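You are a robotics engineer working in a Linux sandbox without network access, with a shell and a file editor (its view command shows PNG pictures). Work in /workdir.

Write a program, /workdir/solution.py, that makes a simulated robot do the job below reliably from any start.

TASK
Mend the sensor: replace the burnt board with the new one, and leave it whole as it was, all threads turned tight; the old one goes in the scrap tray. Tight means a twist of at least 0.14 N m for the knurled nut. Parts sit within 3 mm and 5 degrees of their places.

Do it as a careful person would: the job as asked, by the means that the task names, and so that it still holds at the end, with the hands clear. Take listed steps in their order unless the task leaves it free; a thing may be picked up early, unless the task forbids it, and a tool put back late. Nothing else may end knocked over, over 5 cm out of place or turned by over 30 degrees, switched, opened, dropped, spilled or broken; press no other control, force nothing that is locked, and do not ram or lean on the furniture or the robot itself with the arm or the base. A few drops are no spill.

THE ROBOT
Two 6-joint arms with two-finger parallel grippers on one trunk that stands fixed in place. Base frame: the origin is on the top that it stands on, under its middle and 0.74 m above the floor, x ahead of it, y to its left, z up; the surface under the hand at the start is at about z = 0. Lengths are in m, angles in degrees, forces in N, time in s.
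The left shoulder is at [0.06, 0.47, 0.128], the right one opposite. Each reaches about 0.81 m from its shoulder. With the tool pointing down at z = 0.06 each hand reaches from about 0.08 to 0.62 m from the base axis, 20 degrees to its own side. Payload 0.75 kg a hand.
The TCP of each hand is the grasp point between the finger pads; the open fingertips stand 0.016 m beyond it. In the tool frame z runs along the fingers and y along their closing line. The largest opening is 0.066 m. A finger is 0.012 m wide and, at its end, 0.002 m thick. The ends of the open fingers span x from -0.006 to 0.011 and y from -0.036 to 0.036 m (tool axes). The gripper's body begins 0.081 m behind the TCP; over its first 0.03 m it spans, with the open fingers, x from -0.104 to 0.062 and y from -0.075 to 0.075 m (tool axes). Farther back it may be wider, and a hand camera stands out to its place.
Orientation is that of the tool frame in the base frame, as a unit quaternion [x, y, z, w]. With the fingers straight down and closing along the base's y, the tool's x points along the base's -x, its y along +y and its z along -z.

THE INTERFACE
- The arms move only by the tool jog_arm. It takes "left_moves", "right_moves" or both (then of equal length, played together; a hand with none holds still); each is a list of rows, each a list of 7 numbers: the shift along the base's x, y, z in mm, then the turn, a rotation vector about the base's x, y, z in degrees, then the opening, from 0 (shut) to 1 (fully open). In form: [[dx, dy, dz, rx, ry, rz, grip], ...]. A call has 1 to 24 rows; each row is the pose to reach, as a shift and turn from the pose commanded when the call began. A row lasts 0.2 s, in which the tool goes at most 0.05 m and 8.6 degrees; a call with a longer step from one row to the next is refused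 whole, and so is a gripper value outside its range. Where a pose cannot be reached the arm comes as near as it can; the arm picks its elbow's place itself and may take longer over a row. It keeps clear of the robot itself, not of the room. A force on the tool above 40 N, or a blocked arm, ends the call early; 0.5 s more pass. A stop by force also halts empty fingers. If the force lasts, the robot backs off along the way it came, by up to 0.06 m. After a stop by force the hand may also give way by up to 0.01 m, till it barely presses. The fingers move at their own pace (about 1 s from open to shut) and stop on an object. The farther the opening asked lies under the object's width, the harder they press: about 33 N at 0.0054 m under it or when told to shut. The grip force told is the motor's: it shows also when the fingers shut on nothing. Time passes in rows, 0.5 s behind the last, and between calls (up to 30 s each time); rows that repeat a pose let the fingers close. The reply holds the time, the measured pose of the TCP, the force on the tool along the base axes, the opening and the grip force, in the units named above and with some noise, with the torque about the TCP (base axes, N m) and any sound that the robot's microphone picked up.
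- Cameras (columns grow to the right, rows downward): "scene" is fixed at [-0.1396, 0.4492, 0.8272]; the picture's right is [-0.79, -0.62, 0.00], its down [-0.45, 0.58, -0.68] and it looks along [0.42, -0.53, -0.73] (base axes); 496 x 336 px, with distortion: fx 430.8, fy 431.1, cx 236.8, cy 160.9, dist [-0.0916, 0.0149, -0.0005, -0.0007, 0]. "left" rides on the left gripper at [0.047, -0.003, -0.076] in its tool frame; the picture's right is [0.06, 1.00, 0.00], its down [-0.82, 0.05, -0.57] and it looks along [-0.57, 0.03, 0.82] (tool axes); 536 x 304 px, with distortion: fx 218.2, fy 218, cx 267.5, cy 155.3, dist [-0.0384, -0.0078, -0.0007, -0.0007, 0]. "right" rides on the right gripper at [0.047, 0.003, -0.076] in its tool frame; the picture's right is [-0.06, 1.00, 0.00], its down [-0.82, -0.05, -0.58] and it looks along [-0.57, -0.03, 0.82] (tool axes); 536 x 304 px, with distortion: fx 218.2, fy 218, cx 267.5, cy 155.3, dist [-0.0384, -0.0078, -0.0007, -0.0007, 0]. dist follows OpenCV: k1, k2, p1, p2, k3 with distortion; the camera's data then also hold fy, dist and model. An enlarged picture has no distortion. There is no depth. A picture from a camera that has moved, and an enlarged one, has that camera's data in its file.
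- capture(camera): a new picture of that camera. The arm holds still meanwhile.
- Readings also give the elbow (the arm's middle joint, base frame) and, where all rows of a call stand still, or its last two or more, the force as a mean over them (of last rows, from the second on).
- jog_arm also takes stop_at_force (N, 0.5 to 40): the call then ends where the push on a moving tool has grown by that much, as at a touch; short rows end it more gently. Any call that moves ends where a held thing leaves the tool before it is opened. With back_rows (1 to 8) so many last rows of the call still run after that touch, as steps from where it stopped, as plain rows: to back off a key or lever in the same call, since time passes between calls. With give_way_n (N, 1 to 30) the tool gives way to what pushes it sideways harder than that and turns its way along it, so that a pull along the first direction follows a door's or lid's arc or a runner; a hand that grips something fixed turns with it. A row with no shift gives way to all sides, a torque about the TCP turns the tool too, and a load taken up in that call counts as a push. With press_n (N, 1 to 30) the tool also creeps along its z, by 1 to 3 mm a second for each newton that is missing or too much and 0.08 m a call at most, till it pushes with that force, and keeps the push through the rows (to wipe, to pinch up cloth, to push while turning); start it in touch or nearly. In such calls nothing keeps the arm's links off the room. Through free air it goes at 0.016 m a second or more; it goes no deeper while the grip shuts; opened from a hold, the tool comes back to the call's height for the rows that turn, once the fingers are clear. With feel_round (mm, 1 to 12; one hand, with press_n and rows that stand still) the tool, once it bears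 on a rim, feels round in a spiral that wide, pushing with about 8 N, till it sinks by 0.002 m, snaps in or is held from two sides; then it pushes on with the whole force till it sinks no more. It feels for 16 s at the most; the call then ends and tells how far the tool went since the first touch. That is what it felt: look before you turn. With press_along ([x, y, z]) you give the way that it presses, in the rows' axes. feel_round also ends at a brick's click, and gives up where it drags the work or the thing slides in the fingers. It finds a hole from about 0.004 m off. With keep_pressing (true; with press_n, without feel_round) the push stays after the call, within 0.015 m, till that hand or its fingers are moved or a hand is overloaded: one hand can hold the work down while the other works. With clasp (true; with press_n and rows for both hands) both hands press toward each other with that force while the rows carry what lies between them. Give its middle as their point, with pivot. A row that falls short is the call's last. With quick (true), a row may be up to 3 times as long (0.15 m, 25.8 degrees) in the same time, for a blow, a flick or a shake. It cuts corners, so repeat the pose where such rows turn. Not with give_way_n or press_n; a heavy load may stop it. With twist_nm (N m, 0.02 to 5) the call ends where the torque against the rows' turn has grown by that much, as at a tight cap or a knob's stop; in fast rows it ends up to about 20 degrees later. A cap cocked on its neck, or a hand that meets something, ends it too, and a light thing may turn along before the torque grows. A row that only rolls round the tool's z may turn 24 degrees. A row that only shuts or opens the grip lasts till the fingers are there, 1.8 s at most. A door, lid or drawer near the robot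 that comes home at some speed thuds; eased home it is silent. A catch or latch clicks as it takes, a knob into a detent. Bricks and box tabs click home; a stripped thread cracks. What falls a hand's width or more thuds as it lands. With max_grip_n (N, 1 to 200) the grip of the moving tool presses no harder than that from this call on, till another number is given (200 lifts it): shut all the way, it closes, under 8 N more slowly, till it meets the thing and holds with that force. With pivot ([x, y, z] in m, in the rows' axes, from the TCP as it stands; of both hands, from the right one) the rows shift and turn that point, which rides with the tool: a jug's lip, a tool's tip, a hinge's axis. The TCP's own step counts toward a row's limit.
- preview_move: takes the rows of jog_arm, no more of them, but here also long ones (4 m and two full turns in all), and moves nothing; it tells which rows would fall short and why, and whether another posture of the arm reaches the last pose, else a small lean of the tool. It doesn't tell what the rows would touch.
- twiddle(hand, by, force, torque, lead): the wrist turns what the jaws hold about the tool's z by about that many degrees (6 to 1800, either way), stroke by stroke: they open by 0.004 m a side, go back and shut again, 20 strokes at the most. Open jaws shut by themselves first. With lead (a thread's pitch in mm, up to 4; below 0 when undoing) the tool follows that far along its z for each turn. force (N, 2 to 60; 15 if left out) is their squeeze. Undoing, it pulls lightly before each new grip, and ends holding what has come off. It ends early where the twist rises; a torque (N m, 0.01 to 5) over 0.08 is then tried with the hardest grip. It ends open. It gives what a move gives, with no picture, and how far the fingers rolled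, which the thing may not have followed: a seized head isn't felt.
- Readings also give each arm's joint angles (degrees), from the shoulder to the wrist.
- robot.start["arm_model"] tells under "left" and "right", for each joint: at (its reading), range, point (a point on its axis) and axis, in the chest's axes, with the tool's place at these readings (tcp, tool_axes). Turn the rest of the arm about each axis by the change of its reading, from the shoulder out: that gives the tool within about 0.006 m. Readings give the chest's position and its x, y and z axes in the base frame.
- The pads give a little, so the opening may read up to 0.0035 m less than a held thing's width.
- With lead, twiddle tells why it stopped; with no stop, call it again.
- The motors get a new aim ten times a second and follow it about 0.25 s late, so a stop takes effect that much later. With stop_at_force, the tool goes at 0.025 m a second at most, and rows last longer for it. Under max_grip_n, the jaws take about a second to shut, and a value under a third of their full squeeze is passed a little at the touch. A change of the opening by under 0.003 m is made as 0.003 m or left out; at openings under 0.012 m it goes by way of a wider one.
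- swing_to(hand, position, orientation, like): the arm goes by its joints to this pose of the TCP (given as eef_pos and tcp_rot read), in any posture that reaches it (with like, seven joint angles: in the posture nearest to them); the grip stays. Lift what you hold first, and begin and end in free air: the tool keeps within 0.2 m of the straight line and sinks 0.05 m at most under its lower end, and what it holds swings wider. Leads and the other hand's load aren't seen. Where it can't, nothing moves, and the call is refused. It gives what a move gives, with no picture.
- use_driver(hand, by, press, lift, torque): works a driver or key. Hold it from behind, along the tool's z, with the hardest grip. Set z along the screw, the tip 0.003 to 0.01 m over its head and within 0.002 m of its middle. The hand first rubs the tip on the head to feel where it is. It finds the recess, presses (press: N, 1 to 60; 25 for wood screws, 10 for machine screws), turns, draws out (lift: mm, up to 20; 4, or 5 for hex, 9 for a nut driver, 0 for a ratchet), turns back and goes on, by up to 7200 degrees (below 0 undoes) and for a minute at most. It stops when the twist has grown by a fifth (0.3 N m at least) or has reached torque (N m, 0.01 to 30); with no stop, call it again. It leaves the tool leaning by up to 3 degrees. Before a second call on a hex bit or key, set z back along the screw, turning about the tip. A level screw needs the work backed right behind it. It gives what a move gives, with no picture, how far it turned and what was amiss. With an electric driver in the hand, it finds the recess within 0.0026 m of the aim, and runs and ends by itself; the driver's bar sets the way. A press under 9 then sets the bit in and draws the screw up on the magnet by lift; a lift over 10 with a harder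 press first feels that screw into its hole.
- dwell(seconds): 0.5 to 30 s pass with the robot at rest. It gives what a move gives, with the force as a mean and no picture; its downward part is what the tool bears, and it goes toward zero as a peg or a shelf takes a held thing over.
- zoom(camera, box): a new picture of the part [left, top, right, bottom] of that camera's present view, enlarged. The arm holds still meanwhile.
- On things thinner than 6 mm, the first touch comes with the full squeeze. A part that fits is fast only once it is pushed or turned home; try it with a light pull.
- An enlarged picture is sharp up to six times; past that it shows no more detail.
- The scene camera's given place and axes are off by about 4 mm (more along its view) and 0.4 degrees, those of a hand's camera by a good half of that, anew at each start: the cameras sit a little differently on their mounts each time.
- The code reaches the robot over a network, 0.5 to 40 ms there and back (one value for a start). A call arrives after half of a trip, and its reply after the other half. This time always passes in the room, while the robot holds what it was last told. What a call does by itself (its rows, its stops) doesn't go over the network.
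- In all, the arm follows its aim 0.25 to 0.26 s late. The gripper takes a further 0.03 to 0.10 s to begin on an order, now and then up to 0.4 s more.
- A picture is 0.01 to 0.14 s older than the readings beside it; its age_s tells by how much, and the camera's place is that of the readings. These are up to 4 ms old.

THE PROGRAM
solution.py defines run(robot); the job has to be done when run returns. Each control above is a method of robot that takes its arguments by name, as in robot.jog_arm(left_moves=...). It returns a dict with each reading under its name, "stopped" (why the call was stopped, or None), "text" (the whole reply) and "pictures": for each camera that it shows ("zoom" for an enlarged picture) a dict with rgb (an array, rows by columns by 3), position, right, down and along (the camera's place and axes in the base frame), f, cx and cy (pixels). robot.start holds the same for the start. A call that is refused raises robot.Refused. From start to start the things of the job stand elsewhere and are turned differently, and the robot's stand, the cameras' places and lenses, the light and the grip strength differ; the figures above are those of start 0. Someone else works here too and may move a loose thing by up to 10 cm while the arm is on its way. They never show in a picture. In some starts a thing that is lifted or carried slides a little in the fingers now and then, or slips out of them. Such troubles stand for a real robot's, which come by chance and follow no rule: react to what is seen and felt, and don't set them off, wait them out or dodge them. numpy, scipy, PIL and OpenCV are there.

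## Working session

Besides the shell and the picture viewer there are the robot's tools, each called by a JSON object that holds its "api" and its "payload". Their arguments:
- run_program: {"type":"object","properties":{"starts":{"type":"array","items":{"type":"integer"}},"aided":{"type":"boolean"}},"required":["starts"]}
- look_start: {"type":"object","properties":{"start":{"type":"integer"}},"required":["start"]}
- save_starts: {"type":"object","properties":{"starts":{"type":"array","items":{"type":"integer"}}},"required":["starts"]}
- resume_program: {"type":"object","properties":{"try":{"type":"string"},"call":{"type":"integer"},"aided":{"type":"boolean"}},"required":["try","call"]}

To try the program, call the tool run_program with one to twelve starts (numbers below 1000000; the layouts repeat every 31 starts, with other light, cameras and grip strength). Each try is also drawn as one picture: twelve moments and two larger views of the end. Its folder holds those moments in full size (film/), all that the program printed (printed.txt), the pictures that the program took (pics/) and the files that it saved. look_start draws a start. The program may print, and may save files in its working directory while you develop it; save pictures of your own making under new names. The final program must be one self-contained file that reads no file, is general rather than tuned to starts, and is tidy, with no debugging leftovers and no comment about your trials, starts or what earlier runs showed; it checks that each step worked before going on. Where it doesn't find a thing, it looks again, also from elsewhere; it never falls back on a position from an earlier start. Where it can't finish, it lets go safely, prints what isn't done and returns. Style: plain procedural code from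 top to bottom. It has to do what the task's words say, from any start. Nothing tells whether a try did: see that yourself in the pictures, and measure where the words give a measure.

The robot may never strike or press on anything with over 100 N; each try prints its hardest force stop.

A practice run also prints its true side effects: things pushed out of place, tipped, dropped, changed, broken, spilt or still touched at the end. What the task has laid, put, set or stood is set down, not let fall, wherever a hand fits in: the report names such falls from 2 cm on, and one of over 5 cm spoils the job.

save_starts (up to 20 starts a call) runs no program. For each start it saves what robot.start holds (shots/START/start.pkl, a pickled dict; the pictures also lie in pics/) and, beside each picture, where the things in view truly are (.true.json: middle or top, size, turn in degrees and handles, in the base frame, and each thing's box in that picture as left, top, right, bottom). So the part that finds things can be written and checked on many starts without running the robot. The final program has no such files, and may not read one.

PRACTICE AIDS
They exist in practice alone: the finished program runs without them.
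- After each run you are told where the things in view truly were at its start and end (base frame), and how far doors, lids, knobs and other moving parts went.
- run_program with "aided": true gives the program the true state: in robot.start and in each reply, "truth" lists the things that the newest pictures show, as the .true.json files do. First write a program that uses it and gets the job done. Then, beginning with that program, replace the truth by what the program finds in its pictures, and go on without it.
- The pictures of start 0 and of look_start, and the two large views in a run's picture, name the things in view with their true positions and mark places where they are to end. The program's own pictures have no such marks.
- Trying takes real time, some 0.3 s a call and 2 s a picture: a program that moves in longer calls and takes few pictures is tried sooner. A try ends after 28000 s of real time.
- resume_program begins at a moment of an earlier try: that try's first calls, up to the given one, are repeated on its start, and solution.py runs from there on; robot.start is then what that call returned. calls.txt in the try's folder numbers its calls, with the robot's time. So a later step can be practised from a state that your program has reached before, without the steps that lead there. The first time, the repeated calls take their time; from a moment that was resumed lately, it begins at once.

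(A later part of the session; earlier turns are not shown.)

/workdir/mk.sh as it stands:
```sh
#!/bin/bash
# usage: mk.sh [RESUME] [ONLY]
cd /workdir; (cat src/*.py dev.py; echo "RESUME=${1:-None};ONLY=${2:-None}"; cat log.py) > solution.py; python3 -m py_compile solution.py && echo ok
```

```bash
cd /workdir && grep -v "roll\|settle\|watch" runs/047_start1556/log.txt | head -70
```

```text
[3 965]    rec 0.85 n406 (-0.1 1.3 2.8 0.5 -0.0 -0.4) tilt 0.5
[3 965]  glanced sensor
[6 968]    rec 0.92 n59 (-0.0 0.0 -0.1 -0.1 0.0 0.0) tilt 0.0
[6 968]   grasp True (0.5 0.5 -11.5 -0.1 -39.3 -0.0) [(192, -17, 67, 131.0, 0), (123, -64, 94, 147.0, 1)] [(161, -39, 0, -145.0, 0)]
[6 968] PRINT Trying again: the far nut does not sit straight in the fingers
[8 970]   go z105 (-0.4 -0.1 0.6 -0.2 0.1 0.4) F(-0.4 0.8 -5.7) Tz0.15 w17.4 
[8 970]  spot far nut (250.0 -100.0 -117.2)
[11 974]    rec 0.90 n60 (0.2 -0.1 -0.0 -0.1 -0.0 0.0) tilt 27.2
[11 974]   grasp True (0.7 0.5 -11.4 -0.2 -39.3 -0.1) [(192, -17, 67, 131.0, 0), (248, -99, 47, 172.0, 28)] [(161, -39, 0, -145.0, 0)]
[13 977]   go z1 (-0.3 1.6 1.5 0.3 0.4 -0.6) F(-4.1 -6.2 3.5) Tz0.05 w17.4 
[19 983]    rec 0.79 n701 (0.6 0.7 -0.1 0.1 -1.1 -0.2) tilt 1.1
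[19 983]    rec 0.73 n741 (0.6 0.7 -0.0 0.1 -1.1 -0.1) tilt 1.2
[21 984]    rec 0.81 n697 (1.3 -0.4 -0.5 0.1 -0.7 0.3) tilt 0.7
[21 984]    rec 0.75 n718 (1.3 -0.4 -0.5 0.1 -0.7 0.3) tilt 0.7
[23 985]    rec 0.83 n561 (1.0 0.6 1.3 0.2 -1.8 0.0) tilt 1.8
[23 985]    rec 0.22 n96 (0.0 0.1 0.3 -0.0 -0.0 -0.0) tilt 1.8
[23 985]    rec 0.23 n96 (-0.8 0.4 -0.6 0.0 -0.0 0.0) tilt 1.8
[23 985]  located right sensor (159.9 -41.8 -0.6 34.7) [(161, -39, 0, -145.0, 0)] {'near nut': np.float64(68.2)} 6
[26 988]    rec 0.95 n96 (-3.6 -5.7 -8.1) yaw -117 tipped 0
[28 990]    rec 0.98 n97 (-0.2 2.0 -0.3) yaw -117 tipped 0
[28 990]  askew far nut (245.7 -102.2 -0.8 0.0 0.0) [(192, -17, 67, 131.0, 0), (244, -102, 0, 174.0, 0)]
[28 990]  located right far nut (245.7 -102.2 -0.8 -117.4) [(192, -17, 67, 131.0, 0), (244, -102, 0, 174.0, 0)]  6
[28 990]   down (246.6 -100.4 18.2) open 42
[32 995]   go z2 (0.1 0.8 0.5 0.2 -0.1 0.2) F(0.2 2.2 3.0) Tz0.03 w41.8 
[34 997]   shut far nut (246.9 -98.3 19.1) F(-1.0 -3.1 0.9) Tz0.01 w17.7 
[35 998]   go z18 (0.4 0.6 -2.4 -0.3 0.1 -0.0) F(0.7 -0.3 -5.8) Tz0.02 w17.7 
[38 1001]    rec 0.85 n385 (2.2 0.4 0.8 0.1 -0.6 -0.4) tilt 0.6
[38 1001]  glanced sensor
[40 1002]    rec 0.64 n60 (-0.0 0.2 0.9 0.3 0.6 -0.0) tilt 1.3
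[40 1002]   grasp True (4.1 0.2 -18.9 0.3 0.3 -0.2) [(192, -17, 67, 131.0, 0), (124, -64, 94, 147.0, 1)] [(161, -39, 0, -145.0, 0)]
[46 1007]   from (132.2 -61.2 104.4)
[48 1010]   swing 93.3 (131.9 -62.0 100.1) F(-0.4 -2.5 22.2) Tz0.06 w17.7 
[49 1010]    rec 0.70 n60 (0.2 0.0 0.3 -0.2 -0.0 0.0) tilt 0.7
[49 1010]   grasp True (4.3 0.3 -18.6 0.1 0.3 -0.2) [(192, -17, 67, 131.0, 0), (127, -63, 82, 147.0, 1)] [(161, -39, 0, -145.0, 0)]
[50 1012]   go z94 (1.1 0.4 -1.5 0.0 -0.1 0.1) F(-0.2 0.4 -6.3) Tz-0.02 w17.7 
[52 1012]    rec 0.59 n61 (-0.1 -0.0 -0.0 0.0 0.5 -0.0) tilt 0.2
[52 1012]   grasp True (4.2 0.3 -18.6 0.2 0.7 -0.2) [(192, -17, 67, 131.0, 0), (128, -62, 94, 147.0, 1)] [(161, -39, 0, -145.0, 0)]
[54 1014]   from (132.2 -61.0 104.4)
[56 1017]   swing 93.0 (131.3 -60.3 99.8) F(-0.8 -6.0 19.5) Tz0.01 w17.7 
[57 1017]    rec 0.66 n61 (-0.0 0.0 0.3 0.3 0.7 0.0) tilt 0.6
[57 1017]   grasp True (4.2 0.3 -18.3 0.5 1.4 -0.2) [(192, -17, 67, 131.0, 0), (126, -61, 82, 147.0, 0)] [(161, -39, 0, -145.0, 0)]
[58 1019]   go z94 (-0.5 0.8 -1.8 -0.1 0.1 -0.1) F(0.3 0.1 -5.3) Tz0.03 w17.7 
[60 1020]    rec 0.63 n61 (-0.1 -0.0 -0.1 0.1 0.6 -0.0) tilt 0.4
[60 1020]   grasp True (4.0 0.3 -18.5 0.6 2.0 -0.2) [(192, -17, 67, 131.0, 0), (125, -62, 94, 147.0, 1)] [(161, -39, 0, -145.0, 0)]
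[66 1024]   from (131.5 -60.9 104.7)
[68 1028]   swing 92.8 (130.9 -60.6 99.9) F(0.0 -4.9 15.6) Tz0.04 w17.7 
[69 1028]    rec 0.64 n63 (0.1 0.1 0.3 -0.1 0.0 0.0) tilt 0.4
[69 1028]   grasp True (4.1 0.4 -18.2 0.5 2.0 -0.2) [(192, -17, 67, 131.0, 0), (125, -62, 82, 147.0, 1)] [(161, -39, 0, -145.0, 0)]
[70 1029]   go z94 (-0.6 -0.3 -0.7 -0.2 0.2 0.1) F(0.0 1.1 -5.9) Tz-0.02 w17.7 
[72 1030]    rec 0.60 n63 (0.0 -0.0 -0.1 -0.2 -0.1 -0.0) tilt 0.3
[72 1030]   grasp True (4.1 0.3 -18.3 0.3 1.9 -0.2) [(192, -17, 67, 131.0, 0), (129, -62, 96, 147.0, 1)] [(161, -39, 0, -145.0, 0)]
[78 1035]   from (133.3 -60.1 104.3)
[79 1036]   swing 92.6 (134.6 -59.7 93.6) F(-1.4 -5.2 0.1) Tz-0.01 w17.7 
[80 1036]    rec 0.81 n61 (0.0 -0.0 0.2 0.1 0.3 -0.0) tilt 0.7
[80 1036]   grasp True (4.1 0.3 -18.1 0.4 2.2 -0.2) [(192, -17, 67, 131.0, 0), (129, -61, 75, 147.0, 1)] [(161, -39, 0, -145.0, 0)]
[81 1038]   go z69 (1.5 0.4 5.3 0.2 -0.1 -0.1) F(0.6 -0.7 16.4) Tz0.09 w17.7 
[86 1042]    rec 0.75 n701 (2.6 -0.0 0.8 0.1 -1.3 0.1) tilt 1.3
[86 1042]    rec 0.80 n734 (2.4 -0.0 0.3 0.0 -0.4 -0.1) tilt 0.4
[88 1043]    rec 0.74 n698 (0.6 -0.3 -1.5 0.1 -0.6 0.0) tilt 0.6
[88 1043]    rec 0.78 n718 (0.5 -0.3 -1.7 0.1 0.0 -0.1) tilt 0.1
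[90 1044]    rec 0.77 n561 (0.4 0.5 1.7 0.2 -1.9 0.3) tilt 1.9
[90 1044]    rec 0.71 n94 (0.2 0.3 6.3 -0.0 -0.0 -0.0) tilt 1.9
[90 1044]  located right sensor (160.1 -41.9 -1.0 34.8) [(161, -39, 0, -145.0, 0)] {'near nut': np.float64(68.2), 'far nut': np.float64(76.3)} 7
[90 1044] PRINT The sensor is mended, both nuts are tight and the burnt board is in the scrap tray.
[94 1051] END
```

```bash
cd /workdir && rm -rf old/src_048 && cp -r src old/src_048 && ./mk.sh None None
```

```text
ok
```

{"api": "run_program", "payload": {"starts": [1881,1882,1883,1884,1885,1887,1889,1866,1861,1867,1874,1878], "aided": true}}

```text
start 1881: the program ran to its end; ended at 1109 s after 920 calls; force stops 0; side effects: none; picture: runs/048_start1881/film.png
truly, at the start (base frame, m): sensor base middle [0.181, 0.034, 0.041], turned -140.0 degrees; board middle [0.333, 0.323, 0.008], turned -88.0 degrees; lamp frame middle [0.181, 0.034, 0.036], turned -140.0 degrees; acrylic window middle [0.181, 0.034, 0.047], turned -140.0 degrees; gel carrier middle [0.181, 0.034, 0.06], turned -140.0 degrees; sensor bezel middle [0.181, 0.034, 0.063], turned -140.0 degrees; knurled nut middle [0.21, 0.058, 0.073], turned -140.0 degrees; knurled nut middle [0.152, 0.009, 0.073], turned -140.0 degrees; burnt board middle [0.181, 0.034, 0.028], turned -140.0 degrees; scrap top [0.301, -0.14, 0.004], turned -93.0 degrees; scrap tray middle [0.301, -0.14, 0.013], turned -93.0 degrees; touch sensor leaflet middle [0.545, -0.027, 0.133], turned -76.0 degrees; backdrop cloth middle [0.324, 0.508, 0.02], its own corners [[0.223, 0.583, 0.005], [0.269, 0.487, 0.001], [0.374, 0.417, 0.001], [0.364, 0.628, 0.001]], 28% lying open
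truly, at the end (base frame, m): sensor base middle [0.18, 0.036, 0.041], turned -139.0 degrees; board middle [0.181, 0.037, 0.027], turned -140.0 degrees; lamp frame middle [0.181, 0.036, 0.036], turned -139.0 degrees; acrylic window middle [0.18, 0.036, 0.047], turned -140.0 degrees; gel carrier middle [0.18, 0.036, 0.06], turned -140.0 degrees; sensor bezel middle [0.18, 0.036, 0.063], turned -140.0 degrees; knurled nut middle [0.209, 0.061, 0.073], turned 84.0 degrees; knurled nut middle [0.151, 0.011, 0.073], turned 97.0 degrees; burnt board middle [0.3, -0.141, 0.012], turned -93.0 degrees; scrap top [0.301, -0.141, 0.004], turned -93.0 degrees; backdrop cloth middle [0.324, 0.508, 0.02], its own corners [[0.223, 0.583, 0.005], [0.269, 0.487, 0.001], [0.374, 0.417, 0.001], [0.364, 0.628, 0.001]], 28% lying open; scrap tray middle [0.301, -0.141, 0.013], turned -93.0 degrees
The sensor is mended, both nuts are tight and the burnt board is in the scrap tray.

start 1882: the program ran to its end; ended at 1102 s after 980 calls; force stops 0; side effects: none; picture: runs/048_start1882/film.png
truly, at the start (base frame, m): sensor base middle [0.195, -0.071, 0.041], turned -93.0 degrees; board middle [0.308, 0.287, 0.008], turned -91.0 degrees; lamp frame middle [0.195, -0.071, 0.036], turned -93.0 degrees; acrylic window middle [0.195, -0.071, 0.047], turned -93.0 degrees; gel carrier middle [0.195, -0.071, 0.06], turned -93.0 degrees; sensor bezel middle [0.195, -0.071, 0.063], turned -93.0 degrees; knurled nut middle [0.197, -0.033, 0.073], turned -93.0 degrees; knurled nut middle [0.193, -0.108, 0.073], turned -93.0 degrees; burnt board middle [0.195, -0.071, 0.028], turned -93.0 degrees; scrap top [0.327, -0.144, 0.004], turned -83.0 degrees; scrap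 tray middle [0.327, -0.144, 0.013], turned -83.0 degrees; touch sensor leaflet middle [0.547, -0.029, 0.133], turned -103.0 degrees
truly, at the end (base frame, m): sensor base middle [0.194, -0.071, 0.041], turned -93.0 degrees; board middle [0.194, -0.071, 0.027], turned -93.0 degrees; lamp frame middle [0.194, -0.072, 0.036], turned -93.0 degrees; acrylic window middle [0.195, -0.071, 0.047], turned -93.0 degrees; gel carrier middle [0.195, -0.071, 0.06], turned -93.0 degrees; sensor bezel middle [0.195, -0.07, 0.063], turned -93.0 degrees; knurled nut middle [0.196, -0.033, 0.073], turned -135.0 degrees; knurled nut middle [0.192, -0.109, 0.073], turned -132.0 degrees; burnt board middle [0.326, -0.144, 0.012], turned -83.0 degrees; scrap top [0.327, -0.144, 0.004], turned -83.0 degrees; backdrop cloth middle [0.324, 0.508, 0.02], its own corners [[0.223, 0.583, 0.005], [0.269, 0.487, 0.001], [0.374, 0.417, 0.001], [0.364, 0.628, 0.001]], 28% lying open; scrap tray middle [0.327, -0.144, 0.013], turned -83.0 degrees
The sensor is mended, both nuts are tight and the burnt board is in the scrap tray.

start 1883: the program ran to its end; ended at 1251 s after 1125 calls; force stops 0; side effects: none; picture: runs/048_start1883/film.png
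truly, at the start (base frame, m): sensor base middle [0.359, 0.052, 0.041], turned -98.0 degrees; board middle [0.324, 0.235, 0.008], turned -97.0 degrees; lamp frame middle [0.359, 0.052, 0.036], turned -98.0 degrees; acrylic window middle [0.359, 0.052, 0.047], turned -98.0 degrees; gel carrier middle [0.359, 0.052, 0.06], turned -98.0 degrees; sensor bezel middle [0.359, 0.052, 0.063], turned -98.0 degrees; knurled nut middle [0.365, 0.089, 0.073], turned -98.0 degrees; knurled nut middle [0.354, 0.014, 0.073], turned -98.0 degrees; burnt board middle [0.359, 0.052, 0.028], turned -98.0 degrees; scrap top [0.331, -0.285, 0.004], turned -78.0 degrees; scrap tray middle [0.331, -0.285, 0.013], turned -78.0 degrees; touch sensor leaflet middle [0.534, 0.041, 0.133], turned -93.0 degrees; backdrop cloth middle [0.324, 0.458, 0.02], its own corners [[0.223, 0.533, 0.005], [0.269, 0.437, 0.001], [0.374, 0.367, 0.001], [0.364, 0.578, 0.001]], 28% lying open
truly, at the end (base frame, m): sensor base middle [0.356, 0.052, 0.041], turned -101.0 degrees; board middle [0.357, 0.051, 0.027], turned -101.0 degrees; lamp frame middle [0.356, 0.052, 0.036], turned -101.0 degrees; acrylic window middle [0.356, 0.053, 0.047], turned -101.0 degrees; gel carrier middle [0.356, 0.051, 0.06], turned -101.0 degrees; sensor bezel middle [0.356, 0.051, 0.063], turned -102.0 degrees; knurled nut middle [0.364, 0.089, 0.073], turned 168.0 degrees; knurled nut middle [0.349, 0.015, 0.073], turned 146.0 degrees; burnt board middle [0.331, -0.286, 0.012], turned -79.0 degrees; scrap top [0.331, -0.285, 0.004], turned -78.0 degrees; backdrop cloth middle [0.324, 0.458, 0.02], its own corners [[0.223, 0.533, 0.005], [0.269, 0.437, 0.001], [0.374, 0.367, 0.001], [0.364, 0.578, 0.001]], 28% lying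 open; scrap tray middle [0.331, -0.285, 0.013], turned -78.0 degrees
The sensor is mended, both nuts are tight and the burnt board is in the scrap tray.

start 1884: the program ran to its end; ended at 1244 s after 1054 calls; force stops 1, the hardest at 40 N; side effects: none; picture: runs/048_start1884/film.png
truly, at the start (base frame, m): sensor base middle [0.16, 0.079, 0.041], turned -118.0 degrees; board middle [0.287, 0.242, 0.008], turned -98.0 degrees; lamp frame middle [0.16, 0.079, 0.036], turned -118.0 degrees; acrylic window middle [0.16, 0.079, 0.047], turned -118.0 degrees; gel carrier middle [0.16, 0.079, 0.06], turned -118.0 degrees; sensor bezel middle [0.16, 0.079, 0.063], turned -118.0 degrees; knurled nut middle [0.178, 0.113, 0.073], turned -118.0 degrees; knurled nut middle [0.142, 0.046, 0.073], turned -118.0 degrees; burnt board middle [0.16, 0.079, 0.028], turned -118.0 degrees; scrap top [0.319, -0.107, 0.004], turned -81.0 degrees; scrap tray middle [0.319, -0.107, 0.013], turned -81.0 degrees; touch sensor leaflet middle [0.552, 0.149, 0.133], turned -88.0 degrees; backdrop cloth middle [0.324, 0.508, 0.02], its own corners [[0.223, 0.583, 0.005], [0.269, 0.487, 0.001], [0.374, 0.417, 0.001], [0.364, 0.628, 0.001]], 28% lying open
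truly, at the end (base frame, m): sensor base middle [0.157, 0.091, 0.041], turned -118.0 degrees; board middle [0.157, 0.09, 0.027], turned -119.0 degrees; lamp frame middle [0.157, 0.09, 0.036], turned -119.0 degrees; acrylic window middle [0.156, 0.091, 0.047], turned -118.0 degrees; gel carrier middle [0.156, 0.091, 0.06], turned -118.0 degrees; sensor bezel middle [0.156, 0.091, 0.063], turned -118.0 degrees; knurled nut middle [0.175, 0.124, 0.073], turned 142.0 degrees; knurled nut middle [0.139, 0.057, 0.073], turned 51.0 degrees; burnt board middle [0.322, -0.104, 0.012], turned 99.0 degrees; scrap top [0.319, -0.107, 0.004], turned -81.0 degrees; backdrop cloth middle [0.324, 0.508, 0.02], its own corners [[0.223, 0.583, 0.005], [0.269, 0.487, 0.001], [0.374, 0.417, 0.001], [0.364, 0.628, 0.001]], 28% lying open
Trying again: the far nut slipped from the fingers
The sensor is mended, both nuts are tight and the burnt board is in the scrap tray.

start 1885: the program ran to its end; ended at 1107 s after 951 calls; force stops 0; side effects: none; picture: runs/048_start1885/film.png
truly, at the start (base frame, m): sensor base middle [0.136, -0.071, 0.041], turned -126.0 degrees; board middle [0.309, 0.211, 0.008], turned -95.0 degrees; lamp frame middle [0.136, -0.071, 0.036], turned -126.0 degrees; acrylic window middle [0.136, -0.071, 0.047], turned -126.0 degrees; gel carrier middle [0.136, -0.071, 0.06], turned -126.0 degrees; sensor bezel middle [0.136, -0.071, 0.063], turned -126.0 degrees; knurled nut middle [0.158, -0.04, 0.073], turned -126.0 degrees; knurled nut middle [0.114, -0.102, 0.073], turned -126.0 degrees; burnt board middle [0.136, -0.071, 0.028], turned -126.0 degrees; scrap top [0.293, -0.248, 0.004], turned -88.0 degrees; backdrop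 cloth middle [0.324, 0.408, 0.02], its own corners [[0.223, 0.483, 0.005], [0.269, 0.387, 0.001], [0.374, 0.317, 0.001], [0.364, 0.528, 0.001]], 28% lying open; scrap tray middle [0.293, -0.248, 0.013], turned -88.0 degrees; touch sensor leaflet middle [0.53, 0.067, 0.133], turned -69.0 degrees
truly, at the end (base frame, m): sensor base middle [0.136, -0.072, 0.041], turned -126.0 degrees; board middle [0.136, -0.073, 0.027], turned -126.0 degrees; lamp frame middle [0.136, -0.071, 0.036], turned -127.0 degrees; acrylic window middle [0.136, -0.072, 0.047], turned -126.0 degrees; gel carrier middle [0.136, -0.071, 0.06], turned -126.0 degrees; sensor bezel middle [0.136, -0.071, 0.063], turned -126.0 degrees; knurled nut middle [0.158, -0.041, 0.073], turned 143.0 degrees; knurled nut middle [0.114, -0.102, 0.073], turned 141.0 degrees; burnt board middle [0.292, -0.248, 0.012], turned -88.0 degrees; scrap top [0.293, -0.248, 0.004], turned -88.0 degrees; backdrop cloth middle [0.324, 0.408, 0.02], its own corners [[0.223, 0.483, 0.005], [0.269, 0.387, 0.001], [0.374, 0.317, 0.001], [0.364, 0.528, 0.001]], 28% lying open; scrap tray middle [0.293, -0.248, 0.013], turned -88.0 degrees
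The sensor is mended, both nuts are tight and the burnt board is in the scrap tray.

start 1887: the program ran to its end; ended at 1184 s after 1019 calls; force stops 0; side effects: none; picture: runs/048_start1887/film.png
truly, at the start (base frame, m): sensor base middle [0.221, -0.011, 0.041], turned -112.0 degrees; board middle [0.314, 0.306, 0.008], turned -86.0 degrees; lamp frame middle [0.221, -0.011, 0.036], turned -112.0 degrees; acrylic window middle [0.221, -0.011, 0.047], turned -112.0 degrees; gel carrier middle [0.221, -0.011, 0.06], turned -112.0 degrees; sensor bezel middle [0.221, -0.011, 0.063], turned -112.0 degrees; knurled nut middle [0.235, 0.025, 0.073], turned -112.0 degrees; knurled nut middle [0.207, -0.046, 0.073], turned -112.0 degrees; burnt board middle [0.221, -0.011, 0.028], turned -112.0 degrees; scrap top [0.309, -0.195, 0.004], turned -68.0 degrees; touch sensor leaflet middle [0.525, -0.021, 0.133], turned -87.0 degrees; scrap tray middle [0.309, -0.195, 0.013], turned -68.0 degrees
truly, at the end (base frame, m): sensor base middle [0.221, -0.011, 0.041], turned -112.0 degrees; board middle [0.221, -0.011, 0.027], turned -111.0 degrees; lamp frame middle [0.222, -0.012, 0.036], turned -112.0 degrees; acrylic window middle [0.221, -0.011, 0.047], turned -112.0 degrees; gel carrier middle [0.221, -0.011, 0.06], turned -112.0 degrees; sensor bezel middle [0.22, -0.012, 0.063], turned -112.0 degrees; knurled nut middle [0.235, 0.024, 0.073], turned 156.0 degrees; knurled nut middle [0.207, -0.047, 0.073], turned -178.0 degrees; burnt board middle [0.309, -0.195, 0.012], turned -68.0 degrees; scrap top [0.309, -0.195, 0.004], turned -68.0 degrees; backdrop cloth middle [0.324, 0.508, 0.02], its own corners [[0.223, 0.583,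 0.005], [0.269, 0.487, 0.001], [0.374, 0.417, 0.001], [0.364, 0.628, 0.001]], 28% lying open; scrap tray middle [0.309, -0.195, 0.013], turned -68.0 degrees
Trying again: the fingers met something on their way down
The sensor is mended, both nuts are tight and the burnt board is in the scrap tray.

start 1889: the program ran to its end; ended at 1112 s after 992 calls; force stops 0; side effects: none; picture: runs/048_start1889/film.png
truly, at the start (base frame, m): sensor base middle [0.221, 0.038, 0.041], turned -93.0 degrees; board middle [0.309, 0.316, 0.008], turned -85.0 degrees; lamp frame middle [0.221, 0.038, 0.036], turned -93.0 degrees; acrylic window middle [0.221, 0.038, 0.047], turned -93.0 degrees; gel carrier middle [0.221, 0.038, 0.06], turned -93.0 degrees; sensor bezel middle [0.221, 0.038, 0.063], turned -93.0 degrees; knurled nut middle [0.224, 0.075, 0.073], turned -93.0 degrees; knurled nut middle [0.219, 0.0, 0.073], turned -93.0 degrees; burnt board middle [0.221, 0.038, 0.028], turned -93.0 degrees; scrap top [0.331, -0.131, 0.004], turned -107.0 degrees; scrap tray middle [0.331, -0.131, 0.013], turned -107.0 degrees; touch sensor leaflet middle [0.549, 0.121, 0.133], turned -85.0 degrees; backdrop cloth middle [0.324, 0.508, 0.02], its own corners [[0.223, 0.583, 0.005], [0.269, 0.487, 0.001], [0.374, 0.417, 0.001], [0.364, 0.628, 0.001]], 28% lying open
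truly, at the end (base frame, m): sensor base middle [0.221, 0.038, 0.041], turned -94.0 degrees; board middle [0.22, 0.038, 0.027], turned -94.0 degrees; lamp frame middle [0.221, 0.037, 0.036], turned -94.0 degrees; acrylic window middle [0.221, 0.037, 0.047], turned -94.0 degrees; gel carrier middle [0.221, 0.037, 0.06], turned -94.0 degrees; sensor bezel middle [0.221, 0.037, 0.063], turned -94.0 degrees; knurled nut middle [0.223, 0.076, 0.073], turned -167.0 degrees; knurled nut middle [0.218, 0.0, 0.073], turned -178.0 degrees; burnt board middle [0.332, -0.129, 0.012], turned -107.0 degrees; scrap top [0.331, -0.131, 0.004], turned -107.0 degrees; backdrop cloth middle [0.324, 0.508, 0.02], its own corners [[0.223, 0.583, 0.005], [0.269, 0.487, 0.001], [0.374, 0.417, 0.001], [0.364, 0.628, 0.001]], 28% lying open; scrap tray middle [0.331, -0.131, 0.013], turned -107.0 degrees
The sensor is mended, both nuts are tight and the burnt board is in the scrap tray.

start 1866: the program ran to its end; ended at 1113 s after 980 calls; force stops 0; side effects: none; picture: runs/048_start1866/film.png
truly, at the start (base frame, m): sensor base middle [0.159, -0.037, 0.041], turned -143.0 degrees; board middle [0.304, 0.295, 0.008], turned -92.0 degrees; lamp frame middle [0.159, -0.037, 0.036], turned -143.0 degrees; acrylic window middle [0.159, -0.037, 0.047], turned -143.0 degrees; gel carrier middle [0.159, -0.037, 0.06], turned -143.0 degrees; sensor bezel middle [0.159, -0.037, 0.063], turned -143.0 degrees; knurled nut middle [0.189, -0.014, 0.073], turned -143.0 degrees; knurled nut middle [0.128, -0.06, 0.073], turned -143.0 degrees; burnt board middle [0.159, -0.037, 0.028], turned -143.0 degrees; scrap top [0.334, -0.193, 0.004], turned -60.0 degrees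; touch sensor leaflet middle [0.547, 0.061, 0.133], turned -92.0 degrees; scrap tray middle [0.334, -0.193, 0.013], turned -60.0 degrees
truly, at the end (base frame, m): sensor base middle [0.16, -0.04, 0.041], turned -143.0 degrees; board middle [0.16, -0.039, 0.027], turned -143.0 degrees; lamp frame middle [0.16, -0.04, 0.036], turned -143.0 degrees; acrylic window middle [0.16, -0.041, 0.047], turned -143.0 degrees; gel carrier middle [0.16, -0.04, 0.06], turned -143.0 degrees; sensor bezel middle [0.16, -0.039, 0.063], turned -143.0 degrees; knurled nut middle [0.19, -0.017, 0.073], turned 108.0 degrees; knurled nut middle [0.129, -0.063, 0.073], turned 99.0 degrees; burnt board middle [0.337, -0.189, 0.012], turned -60.0 degrees; scrap top [0.339, -0.19, 0.004], turned -60.0 degrees; backdrop cloth middle [0.324, 0.508, 0.02], its own corners [[0.223, 0.583, 0.005], [0.269, 0.487, 0.001], [0.374, 0.417, 0.001], [0.364, 0.628, 0.001]], 28% lying open; scrap tray middle [0.339, -0.19, 0.013], turned -60.0 degrees
Trying again: the fingers did not get the gel carrier
The sensor is mended, both nuts are tight and the burnt board is in the scrap tray.

start 1861: the program ran to its end; ended at 1114 s after 965 calls; force stops 0; side effects: none; picture: runs/048_start1861/film.png
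truly, at the start (base frame, m): sensor base middle [0.231, 0.063, 0.041], turned -71.0 degrees; board middle [0.298, 0.328, 0.008], turned -87.0 degrees; lamp frame middle [0.231, 0.063, 0.036], turned -71.0 degrees; acrylic window middle [0.231, 0.063, 0.047], turned -71.0 degrees; gel carrier middle [0.231, 0.063, 0.06], turned -71.0 degrees; sensor bezel middle [0.231, 0.063, 0.063], turned -71.0 degrees; knurled nut middle [0.218, 0.099, 0.073], turned -71.0 degrees; knurled nut middle [0.243, 0.027, 0.073], turned -71.0 degrees; burnt board middle [0.231, 0.063, 0.028], turned -71.0 degrees; scrap top [0.286, -0.178, 0.004], turned -111.0 degrees; scrap tray middle [0.286, -0.178, 0.013], turned -111.0 degrees; touch sensor leaflet middle [0.563, -0.038, 0.133], turned -81.0 degrees; backdrop cloth middle [0.324, 0.508, 0.02], its own corners [[0.223, 0.583, 0.005], [0.269, 0.487, 0.001], [0.374, 0.417, 0.001], [0.364, 0.628, 0.001]], 28% lying open
truly, at the end (base frame, m): sensor base middle [0.231, 0.063, 0.041], turned -71.0 degrees; board middle [0.231, 0.063, 0.027], turned -71.0 degrees; lamp frame middle [0.23, 0.063, 0.036], turned -71.0 degrees; acrylic window middle [0.23, 0.063, 0.047], turned -71.0 degrees; gel carrier middle [0.23, 0.062, 0.06], turned -71.0 degrees; sensor bezel middle [0.231, 0.062, 0.063], turned -71.0 degrees; knurled nut middle [0.218, 0.099, 0.073], turned -124.0 degrees; knurled nut middle [0.243, 0.027, 0.073], turned -121.0 degrees; burnt board middle [0.288, -0.177, 0.012], turned -111.0 degrees; scrap top [0.286, -0.177, 0.004], turned -111.0 degrees; backdrop cloth middle [0.324, 0.508, 0.02], its own corners [[0.223, 0.583, 0.005], [0.269, 0.487, 0.001], [0.374, 0.417, 0.001], [0.364, 0.628, 0.001]], 28% lying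 open; scrap tray middle [0.286, -0.177, 0.013], turned -111.0 degrees
The sensor is mended, both nuts are tight and the burnt board is in the scrap tray.

start 1867: the program ran to its end; ended at 1131 s after 998 calls; force stops 0; side effects: none; picture: runs/048_start1867/film.png
truly, at the start (base frame, m): sensor base middle [0.329, 0.032, 0.041], turned -89.0 degrees; board middle [0.318, 0.279, 0.008], turned -88.0 degrees; lamp frame middle [0.329, 0.032, 0.036], turned -89.0 degrees; acrylic window middle [0.329, 0.032, 0.047], turned -89.0 degrees; gel carrier middle [0.329, 0.032, 0.06], turned -89.0 degrees; sensor bezel middle [0.329, 0.032, 0.063], turned -89.0 degrees; knurled nut middle [0.329, 0.07, 0.073], turned -89.0 degrees; knurled nut middle [0.33, -0.006, 0.073], turned -89.0 degrees; burnt board middle [0.329, 0.032, 0.028], turned -89.0 degrees; scrap top [0.286, -0.228, 0.004], turned -104.0 degrees; scrap tray middle [0.286, -0.228, 0.013], turned -104.0 degrees; touch sensor leaflet middle [0.557, 0.004, 0.133], turned -76.0 degrees; backdrop cloth middle [0.324, 0.458, 0.02], its own corners [[0.223, 0.533, 0.005], [0.269, 0.437, 0.001], [0.374, 0.367, 0.001], [0.364, 0.578, 0.001]], 28% lying open
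truly, at the end (base frame, m): sensor base middle [0.328, 0.03, 0.041], turned -89.0 degrees; board middle [0.328, 0.031, 0.027], turned -90.0 degrees; lamp frame middle [0.329, 0.03, 0.036], turned -90.0 degrees; acrylic window middle [0.328, 0.03, 0.047], turned -90.0 degrees; gel carrier middle [0.328, 0.03, 0.06], turned -90.0 degrees; sensor bezel middle [0.328, 0.029, 0.063], turned -90.0 degrees; knurled nut middle [0.328, 0.068, 0.073], turned 160.0 degrees; knurled nut middle [0.329, -0.008, 0.073], turned -178.0 degrees; burnt board middle [0.286, -0.229, 0.012], turned -104.0 degrees; scrap top [0.286, -0.228, 0.004], turned -104.0 degrees; backdrop cloth middle [0.324, 0.458, 0.02], its own corners [[0.223, 0.533, 0.005], [0.269, 0.437, 0.001], [0.374, 0.367, 0.001], [0.364, 0.578, 0.001]], 28% lying open; scrap tray middle [0.286, -0.228, 0.013], turned -104.0 degrees
The sensor is mended, both nuts are tight and the burnt board is in the scrap tray.

start 1874: the program ran to its end; ended at 1128 s after 980 calls; force stops 0; side effects: none; picture: runs/048_start1874/film.png
truly, at the start (base frame, m): sensor base middle [0.135, -0.045, 0.041], turned -103.0 degrees; board middle [0.293, 0.282, 0.008], turned -94.0 degrees; lamp frame middle [0.135, -0.045, 0.036], turned -103.0 degrees; acrylic window middle [0.135, -0.045, 0.047], turned -103.0 degrees; gel carrier middle [0.135, -0.045, 0.06], turned -103.0 degrees; sensor bezel middle [0.135, -0.045, 0.063], turned -103.0 degrees; knurled nut middle [0.144, -0.008, 0.073], turned -103.0 degrees; knurled nut middle [0.127, -0.082, 0.073], turned -103.0 degrees; burnt board middle [0.135, -0.045, 0.028], turned -103.0 degrees; scrap top [0.296, -0.206, 0.004], turned -107.0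 degrees; backdrop cloth middle [0.324, 0.508, 0.02], its own corners [[0.223, 0.583, 0.005], [0.269, 0.487, 0.001], [0.374, 0.417, 0.001], [0.364, 0.628, 0.001]], 28% lying open; scrap tray middle [0.296, -0.206, 0.013], turned -107.0 degrees; touch sensor leaflet middle [0.518, 0.016, 0.133], turned -97.0 degrees
truly, at the end (base frame, m): sensor base middle [0.135, -0.045, 0.041], turned -103.0 degrees; board middle [0.136, -0.046, 0.027], turned -103.0 degrees; lamp frame middle [0.135, -0.044, 0.036], turned -103.0 degrees; acrylic window middle [0.136, -0.045, 0.047], turned -103.0 degrees; gel carrier middle [0.135, -0.044, 0.06], turned -103.0 degrees; sensor bezel middle [0.136, -0.045, 0.063], turned -103.0 degrees; knurled nut middle [0.144, -0.008, 0.073], turned 145.0 degrees; knurled nut middle [0.127, -0.082, 0.073], turned -180.0 degrees; burnt board middle [0.297, -0.206, 0.012], turned -106.0 degrees; scrap top [0.296, -0.206, 0.004], turned -107.0 degrees; backdrop cloth middle [0.324, 0.508, 0.02], its own corners [[0.223, 0.583, 0.005], [0.269, 0.487, 0.001], [0.374, 0.417, 0.001], [0.364, 0.628, 0.001]], 28% lying open; scrap tray middle [0.296, -0.206, 0.013], turned -107.0 degrees
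The sensor is mended, both nuts are tight and the burnt board is in the scrap tray.

start 1878: the program ran to its end; ended at 1114 s after 980 calls; force stops 0; side effects: none; picture: runs/048_start1878/film.png
truly, at the start (base frame, m): sensor base middle [0.175, -0.043, 0.041], turned -134.0 degrees; board middle [0.332, 0.199, 0.008], turned -97.0 degrees; lamp frame middle [0.175, -0.043, 0.036], turned -134.0 degrees; acrylic window middle [0.175, -0.043, 0.047], turned -134.0 degrees; gel carrier middle [0.175, -0.043, 0.06], turned -134.0 degrees; sensor bezel middle [0.175, -0.043, 0.063], turned -134.0 degrees; knurled nut middle [0.201, -0.016, 0.073], turned -134.0 degrees; knurled nut middle [0.149, -0.071, 0.073], turned -134.0 degrees; burnt board middle [0.175, -0.043, 0.028], turned -134.0 degrees; scrap top [0.274, -0.241, 0.004], turned -80.0 degrees; scrap tray middle [0.274, -0.241, 0.013], turned -80.0 degrees; touch sensor leaflet middle [0.563, -0.003, 0.133], turned -105.0 degrees
truly, at the end (base frame, m): sensor base middle [0.175, -0.044, 0.041], turned -133.0 degrees; board middle [0.174, -0.044, 0.027], turned -134.0 degrees; lamp frame middle [0.175, -0.043, 0.036], turned -133.0 degrees; acrylic window middle [0.175, -0.043, 0.047], turned -134.0 degrees; gel carrier middle [0.175, -0.043, 0.06], turned -134.0 degrees; sensor bezel middle [0.175, -0.043, 0.063], turned -134.0 degrees; knurled nut middle [0.201, -0.016, 0.073], turned 109.0 degrees; knurled nut middle [0.149, -0.072, 0.073], turned 136.0 degrees; burnt board middle [0.275, -0.241, 0.012], turned -80.0 degrees; scrap top [0.274, -0.241, 0.004], turned -80.0 degrees; backdrop cloth middle [0.324, 0.458, 0.02], its own corners [[0.223, 0.533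, 0.005], [0.269, 0.437, 0.001], [0.374, 0.367, 0.001], [0.364, 0.578, 0.001]], 28% lying open; scrap tray middle [0.274, -0.241, 0.013], turned -80.0 degrees
Trying again: the bezel slipped from the fingers
The sensor is mended, both nuts are tight and the burnt board is in the scrap tray.
```

```bash
cd /workdir; grep -n -i "force\|stopped" runs/048_start1884/log.txt | head; n=$(grep -n -i "force" runs/048_start1884/log.txt | head -1 | cut -d: -f1); sed -n "$((n-32)),$((n+25))p" runs/048_start1884/log.txt
```

```text
246:[395 480]   go z90 (-1.0 6.0 -8.4 1.9 0.1 -0.3) F(0.2 0.1 3.7) Tz-0.02 w43.0 stopped in row 9 (left hand): the force on the tool passed its limit at 40 N (the readings
571:[839 999]   roll -330 wr-57 sl0.0 (167.0 122.4 89.2) F(-0.1 -0.6 1.1) Tz-0.19 w17.5 stopped in row 21 (left hand): the torque grew by the amount asked; the commanded pose is 
670:[992 1183]   roll -330 wr-64 sl-0.1 (126.1 54.4 88.3) F(1.1 -1.7 0.6) Tz-0.22 w17.7 stopped in row 22 (left hand): the torque grew by the amount asked; the commanded pose is 
[349 431]    rec 0.76 n66 (-0.7 -0.1 -2.6 -0.3 0.8 0.0) tilt 1.0
[349 431]   grasp True (-0.7 -0.1 -23.4 -0.3 0.8 0.0) [(101, 181, 0, -152.0, 0), (279, 98, 43, 156.0, 1)] [(160, 79, 0, -118.0, 0)]
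[351 434]   go z6 (-1.5 0.1 0.5 -0.1 -0.1 -0.1) F(1.6 -1.0 3.0) Tz-0.02 w18.6 
[356 438]    rec 0.75 n96 (-0.2 1.8 0.5) yaw 119 tipped 0
[356 438]  located left far nut (268.4 91.8 0.5 118.9) [(101, 181, 0, -152.0, 0), (278, 94, 0, 156.0, 0)]  5
[356 438] STEP 3 advance bezel table
[358 442]    rec 0.83 n678 (-0.1 1.2 -0.1 0.3 0.7 -0.1) tilt 0.8
[360 443]    rec 0.85 n671 (-1.5 -0.1 -1.1 0.3 0.2 -0.0) tilt 0.3
[360 443]  located left sensor (148.9 76.8 -1.2 60.8) [(160, 79, 0, -118.0, 0)] {} 5
[361 443]  spot bezel (150.0 240.0 111.4)
[361 443]   down (148.0 75.1 75.8) open 66
[363 445]   settle True (0.2 -1.4 2.2 -0.5 -0.1 -0.2)
[364 446]   go z60 (-0.3 -0.9 -1.3 -0.2 0.1 -0.0) F(-0.8 -0.6 3.9) Tz-0.03 w65.5 
[368 449]   settle True (0.2 -0.6 0.4 0.2 -0.0 -0.1)
[370 452]   shut bezel (147.1 74.6 76.7) F(-1.7 3.7 -0.4) Tz0.00 w49.0 
[371 454]   go z91 (0.9 -0.3 -4.5 0.8 0.1 -0.1) F(0.1 -0.7 -5.6) Tz0.02 w49.0 
[375 458]    rec 0.85 n362 (0.8 -0.1 1.3 0.3 0.1 -0.2) tilt 0.6
[375 458]   grasp True (3.6 -0.1 -17.6 -0.1 0.2 0.1) [(153, 247, 38, -68.0, 0)] [(160, 79, 0, -118.0, 0)]
[377 461]   go z0 (0.3 -0.7 1.6 0.1 0.0 0.1) F(-0.1 -0.2 12.3) Tz-0.04 w49.0 
[382 466]    rec 0.90 n424 (1.0 -1.3 2.0 0.0 0.0 0.1) tilt 0.0
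[382 466]  located left bezel (151.1 240.8 2.0 111.7) [(158, 242, 0, -67.0, 0)]  4
[382 466] STEP 4 advance gel carrier table
[383 468]   go z132 (1.7 1.1 -6.8 0.5 0.6 -0.7) F(-3.8 7.3 -2.8) Tz0.00 w66.0 
[384 468]    rec 0.83 n551 (0.9 0.2 -0.5 0.3 0.7 0.1) tilt 0.8
[386 470]    rec 0.84 n546 (-1.7 0.3 -0.5 0.2 0.3 -0.1) tilt 0.3
[386 470]  located left sensor (149.2 77.0 -1.0 60.8) [(160, 79, 0, -118.0, 0)] {} 4
[387 470]  spot gel carrier (340.0 100.0 127.1)
[387 470]   down (148.2 75.3 68.5) open 66
[389 472]   settle True (-0.8 -0.7 3.5 0.0 0.3 0.1)
[390 473]   go z52 (-1.3 1.2 -1.3 -0.3 0.1 -0.2) F(1.0 -1.6 3.0) Tz0.03 w66.0 
[392 475]   settle True (0.6 -0.4 -0.5 -0.8 -0.4 -0.2)
[394 477]   shut gel carrier (146.5 76.0 67.5) F(1.1 -6.5 0.6) Tz-0.03 w43.5 
[395 480]   go z90 (-1.0 6.0 -8.4 1.9 0.1 -0.3) F(0.2 0.1 3.7) Tz-0.02 w43.0 stopped in row 9 (left hand): the force on the tool passed its limit at 40 N (the readings
[396 481]   go z105 (-1.1 5.3 -5.6 1.1 0.6 0.3) F(-0.4 -0.7 -5.3) Tz0.00 w43.0 
[399 485]    rec 0.91 n194 (1.9 -0.0 1.5 0.1 2.0 0.3) tilt 2.1
[399 485]   grasp True (4.2 -0.0 -16.1 0.6 1.5 0.4) [(349, 105, 42, -52.0, 3)] [(158, 89, 0, -118.0, 0)]
[401 488]   go z0 (-0.1 -0.2 -0.6 0.1 0.1 0.1) F(0.6 -1.4 3.7) Tz0.01 w43.0 
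[406 493]    rec 0.90 n256 (2.6 -0.8 -1.0 0.1 -0.3 0.2) tilt 0.3
[406 493]  located left gel carrier (339.1 102.4 -1.0 127.4) [(349, 104, 0, -52.0, 0)]  3
[406 493] STEP 5 advance window table
[408 496]    rec 0.77 n580 (7.8 6.8 0.2 0.0 0.4 0.5) tilt 0.4
[410 498]    rec 0.78 n580 (-0.8 -0.3 -0.2 0.1 0.3 0.1) tilt 0.3
[410 498]  located left sensor (147.4 87.0 -0.0 61.5) [(158, 89, 0, -118.0, 0)] {} 3
[411 498]  spot window (370.0 200.0 109.0)
[411 498]   down (146.4 85.3 61.0) open 66
[413 499]   settle True (-0.5 -1.0 2.0 -0.4 -0.3 -0.0)
[414 501]   go z45 (-0.6 -0.2 -2.8 -0.3 -0.2 0.2) F(0.2 -0.8 2.6) Tz-0.04 w66.0 
[417 503]   settle True (0.5 0.1 -0.8 0.0 -0.1 0.1)
[419 505]   shut window (147.1 85.1 60.3) F(-0.7 2.1 -0.2) Tz0.01 w49.0 
[420 508]   go z89 (-0.5 2.6 -3.2 0.2 0.1 0.1) F(-1.1 -1.0 -6.0) Tz0.00 w49.0 
[424 512]    rec 1.07 n211 (-0.2 0.0 0.6 0.2 -0.2 0.1) tilt 0.4
[424 512]   grasp True (1.6 0.0 -16.7 0.3 -0.1 -0.0) [(375, 205, 43, -70.0, 0)] [(158, 89, 0, -118.0, 0)]
[426 515]   go z0 (-0.4 -0.3 0.1 0.1 -0.2 0.3) F(2.7 -0.5 3.9) Tz0.00 w49.0 
[431 520]    rec 1.00 n267 (2.0 -1.1 0.3 0.3 -1.5 0.3) tilt 1.5
[431 520]  located left window (370.1 201.9 0.3 109.6) [(378, 203, 0, -70.0, 0)]  2
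[431 520] STEP 6 advance lamp frame table
[433 522]    rec 0.84 n752 (0.6 -0.3 0.8 0.2 -0.2 -0.0) tilt 0.3
[435 524]    rec 0.83 n752 (-0.7 0.4 -1.4 0.2 0.3 -0.0) tilt 0.4
```

```bash
cd /workdir && grep -B14 -A12 "PRINT Trying" runs/048_start1887/log.txt; echo; grep -B14 -A22 "PRINT Trying" runs/048_start1866/log.txt
```

```text
[959 1122]    rec 0.87 n94 (0.1 0.1 2.7 0.0 -0.0 -0.0) tilt 0.8
[959 1122]  watch far nut True 69.8 (226.2 -13.7 -1.0 68.5) [(221, -11, 0, -112.0, 0)] [67, 67]
[959 1122]  seated far nut True 68.3
[959 1122] STEP 15 fasten near nut
[962 1125]    rec 0.82 n742 (0.9 -0.1 -0.1 -0.3 -1.0 -0.2) tilt 1.0
[964 1126]    rec 0.82 n728 (0.7 -0.8 0.9 -0.5 -0.5 0.1) tilt 0.7
[964 1126]  located right sensor (226.1 -13.7 0.8 68.5) [(221, -11, 0, -112.0, 0)] {'near nut': np.float64(68.5), 'far nut': np.float64(68.3)} 7
[969 1131]    rec 0.77 n474 (-1.0 0.4 -0.5 0.3 0.9 -0.1) tilt 1.0
[969 1131]    rec 0.90 n95 (0.0 0.0 0.0 0.0 -0.0 -0.0) tilt 1.0
[969 1131]  watch near nut True 68.6 (226.2 -13.4 -0.4 68.4) [(221, -11, 0, -112.0, 0)] [67, 67]
[969 1131]   down (240.1 22.0 90.9) open 32
[970 1132]   settle True (0.6 0.2 -1.1 0.1 0.5 0.1)
[971 1134]   go z75 (1.2 -0.6 2.2 0.2 -0.1 0.2) F(1.0 1.2 3.2) Tz0.03 w31.6 
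[976 1138]   settle False (1.9 2.4 3.9 0.9 -0.1 -0.3)
[976 1138] PRINT Trying again: the fingers met something on their way down
[982 1148]    rec 0.78 n723 (0.3 -0.5 0.1 -0.4 -0.8 0.0) tilt 0.9
[982 1148]    rec 0.76 n744 (0.5 -1.1 -2.0 -0.6 -0.3 0.2) tilt 0.7
[984 1149]    rec 0.80 n704 (0.7 -0.6 0.6 -0.5 -0.4 0.0) tilt 0.7
[984 1149]    rec 0.77 n729 (0.7 -0.6 0.6 -0.6 -0.5 -0.0) tilt 0.8
[987 1151]    rec 0.76 n356 (0.3 -0.2 0.4 -0.5 -0.2 -0.3) tilt 0.5
[987 1151]    rec 0.84 n96 (0.1 -0.3 -1.6 0.0 0.0 0.0) tilt 0.5
[987 1151]  watch near nut True 68.4 (225.6 -13.5 1.2 68.2) [(221, -11, 0, -112.0, 0)] [67, 67]
[987 1151]  located right sensor (225.6 -13.5 1.2 68.2) [(221, -11, 0, -112.0, 0)] {'far nut': np.float64(68.3), 'near nut': np.float64(68.4)} 7
[990 1155]    rec 0.77 n482 (-0.7 -0.7 -1.1 0.1 0.8 0.5) tilt 0.8
[990 1155]    rec 0.91 n96 (0.0 0.0 0.1 0.0 0.0 -0.0) tilt 0.8
[990 1155]  watch near nut True 68.4 (226.5 -13.4 -0.4 68.6) [(221, -11, 0, -112.0, 0)] [67, 67]
[990 1155]   down (240.4 22.0 90.8) open 32

[300 365]    rec 0.90 n346 (1.1 0.1 3.5 0.5 0.1 0.1) tilt 0.4
[300 365]   grasp True (4.6 0.0 -15.9 0.6 -0.1 -0.4) [(158, -200, 43, -111.0, 0)] [(160, -38, 0, -145.0, 0)]
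[302 369]   go z0 (1.0 -0.4 1.4 0.0 0.3 -0.3) F(0.6 -0.4 11.2) Tz-0.03 w49.0 
[307 373]    rec 0.88 n424 (1.7 -0.4 0.8 0.5 -0.2 0.2) tilt 0.5
[307 373]  located right bezel (159.8 -201.8 0.8 -110.5) [(159, -197, 0, -111.0, 0)]  4
[307 373] STEP 4 advance gel carrier table
[309 375]    rec 0.81 n550 (1.0 1.2 0.5 -0.3 -0.5 -0.1) tilt 0.6
[311 376]    rec 0.83 n546 (-1.1 -1.6 -1.1 -0.3 0.1 0.1) tilt 0.3
[311 376]  located right sensor (160.6 -41.5 -0.7 35.5) [(160, -38, 0, -145.0, 0)] {} 4
[312 376]  spot gel carrier (220.0 -280.0 -130.1)
[312 376]   down (162.3 -40.3 68.8) open 66
[314 378]   settle True (0.6 0.6 3.3 0.4 0.0 -0.1)
[315 379]   go z53 (1.2 -1.6 -1.0 0.0 -0.2 0.2) F(0.9 0.9 3.5) Tz0.00 w66.0 
[316 380]   settle True (-0.1 -0.5 -1.0 0.3 -0.1 0.1)
[318 382] PRINT Trying again: the fingers did not get the gel carrier
[323 387]    rec 0.71 n580 (-1.3 -1.1 1.5 -0.0 0.8 0.2) tilt 0.8
[323 387]    rec 0.80 n547 (-1.1 -1.1 1.3 -0.2 -0.4 0.1) tilt 0.5
[325 388]    rec 0.72 n580 (2.1 0.0 -2.4 -0.2 -0.4 -0.1) tilt 0.4
[325 388]    rec 0.81 n549 (2.1 0.0 -2.6 -0.2 -0.3 -0.1) tilt 0.4
[326 388]    rec 0.72 n580 (-0.4 -0.0 1.9 -0.2 -0.2 -0.0) tilt 0.3
[326 388]    rec 0.81 n549 (-0.4 -0.0 1.9 -0.1 -0.2 -0.0) tilt 0.3
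[326 388]  located right sensor (161.2 -42.0 -1.3 35.5) [(160, -38, 0, -145.0, 0)] {} 4
[328 390]    rec 0.79 n550 (-1.2 0.6 1.9 -0.0 -0.4 0.0) tilt 0.4
[330 391]    rec 0.82 n546 (1.4 -0.4 -2.8 -0.1 -0.0 -0.1) tilt 0.1
[330 391]  located right sensor (160.8 -41.9 -1.0 35.5) [(160, -38, 0, -145.0, 0)] {} 4
[331 391]  spot gel carrier (220.0 -280.0 -130.1)
[331 391]   down (162.5 -40.8 68.5) open 53
[332 392]   settle True (-0.4 -0.9 2.2 -0.1 -0.1 0.1)
[333 393]   go z53 (-1.0 -0.3 2.7 -0.1 0.1 0.4) F(-0.2 0.7 2.8) Tz0.02 w53.0 
[334 394]   settle True (-0.6 -0.3 0.2 0.2 0.0 0.1)
[336 396]   shut gel carrier (160.4 -42.0 68.9) F(0.7 1.5 -0.1) Tz-0.01 w42.8 
[337 398]   go z91 (0.1 -0.4 -1.2 -0.3 -0.1 -0.1) F(0.4 0.8 -5.1) Tz-0.02 w42.8 
[339 401]   go z105 (2.2 -0.3 8.6 0.7 -0.5 -0.4) F(3.7 5.3 -0.7) Tz-0.05 w42.8 
[341 402]    rec 0.91 n203 (0.5 0.1 2.4 0.2 0.0 0.0) tilt 0.5
[341 402]   grasp True (-0.1 0.1 -16.4 0.2 0.3 -0.1) [(217, -280, 38, -130.0, 0)] [(160, -38, 0, -145.0, 0)]
[343 405]   go z0 (0.1 0.5 1.5 0.3 -0.1 -0.0) F(-1.8 -1.7 13.5) Tz-0.05 w42.8 
[348 410]    rec 0.89 n256 (1.8 -0.5 2.2 0.1 -0.5 0.0) tilt 0.5
```

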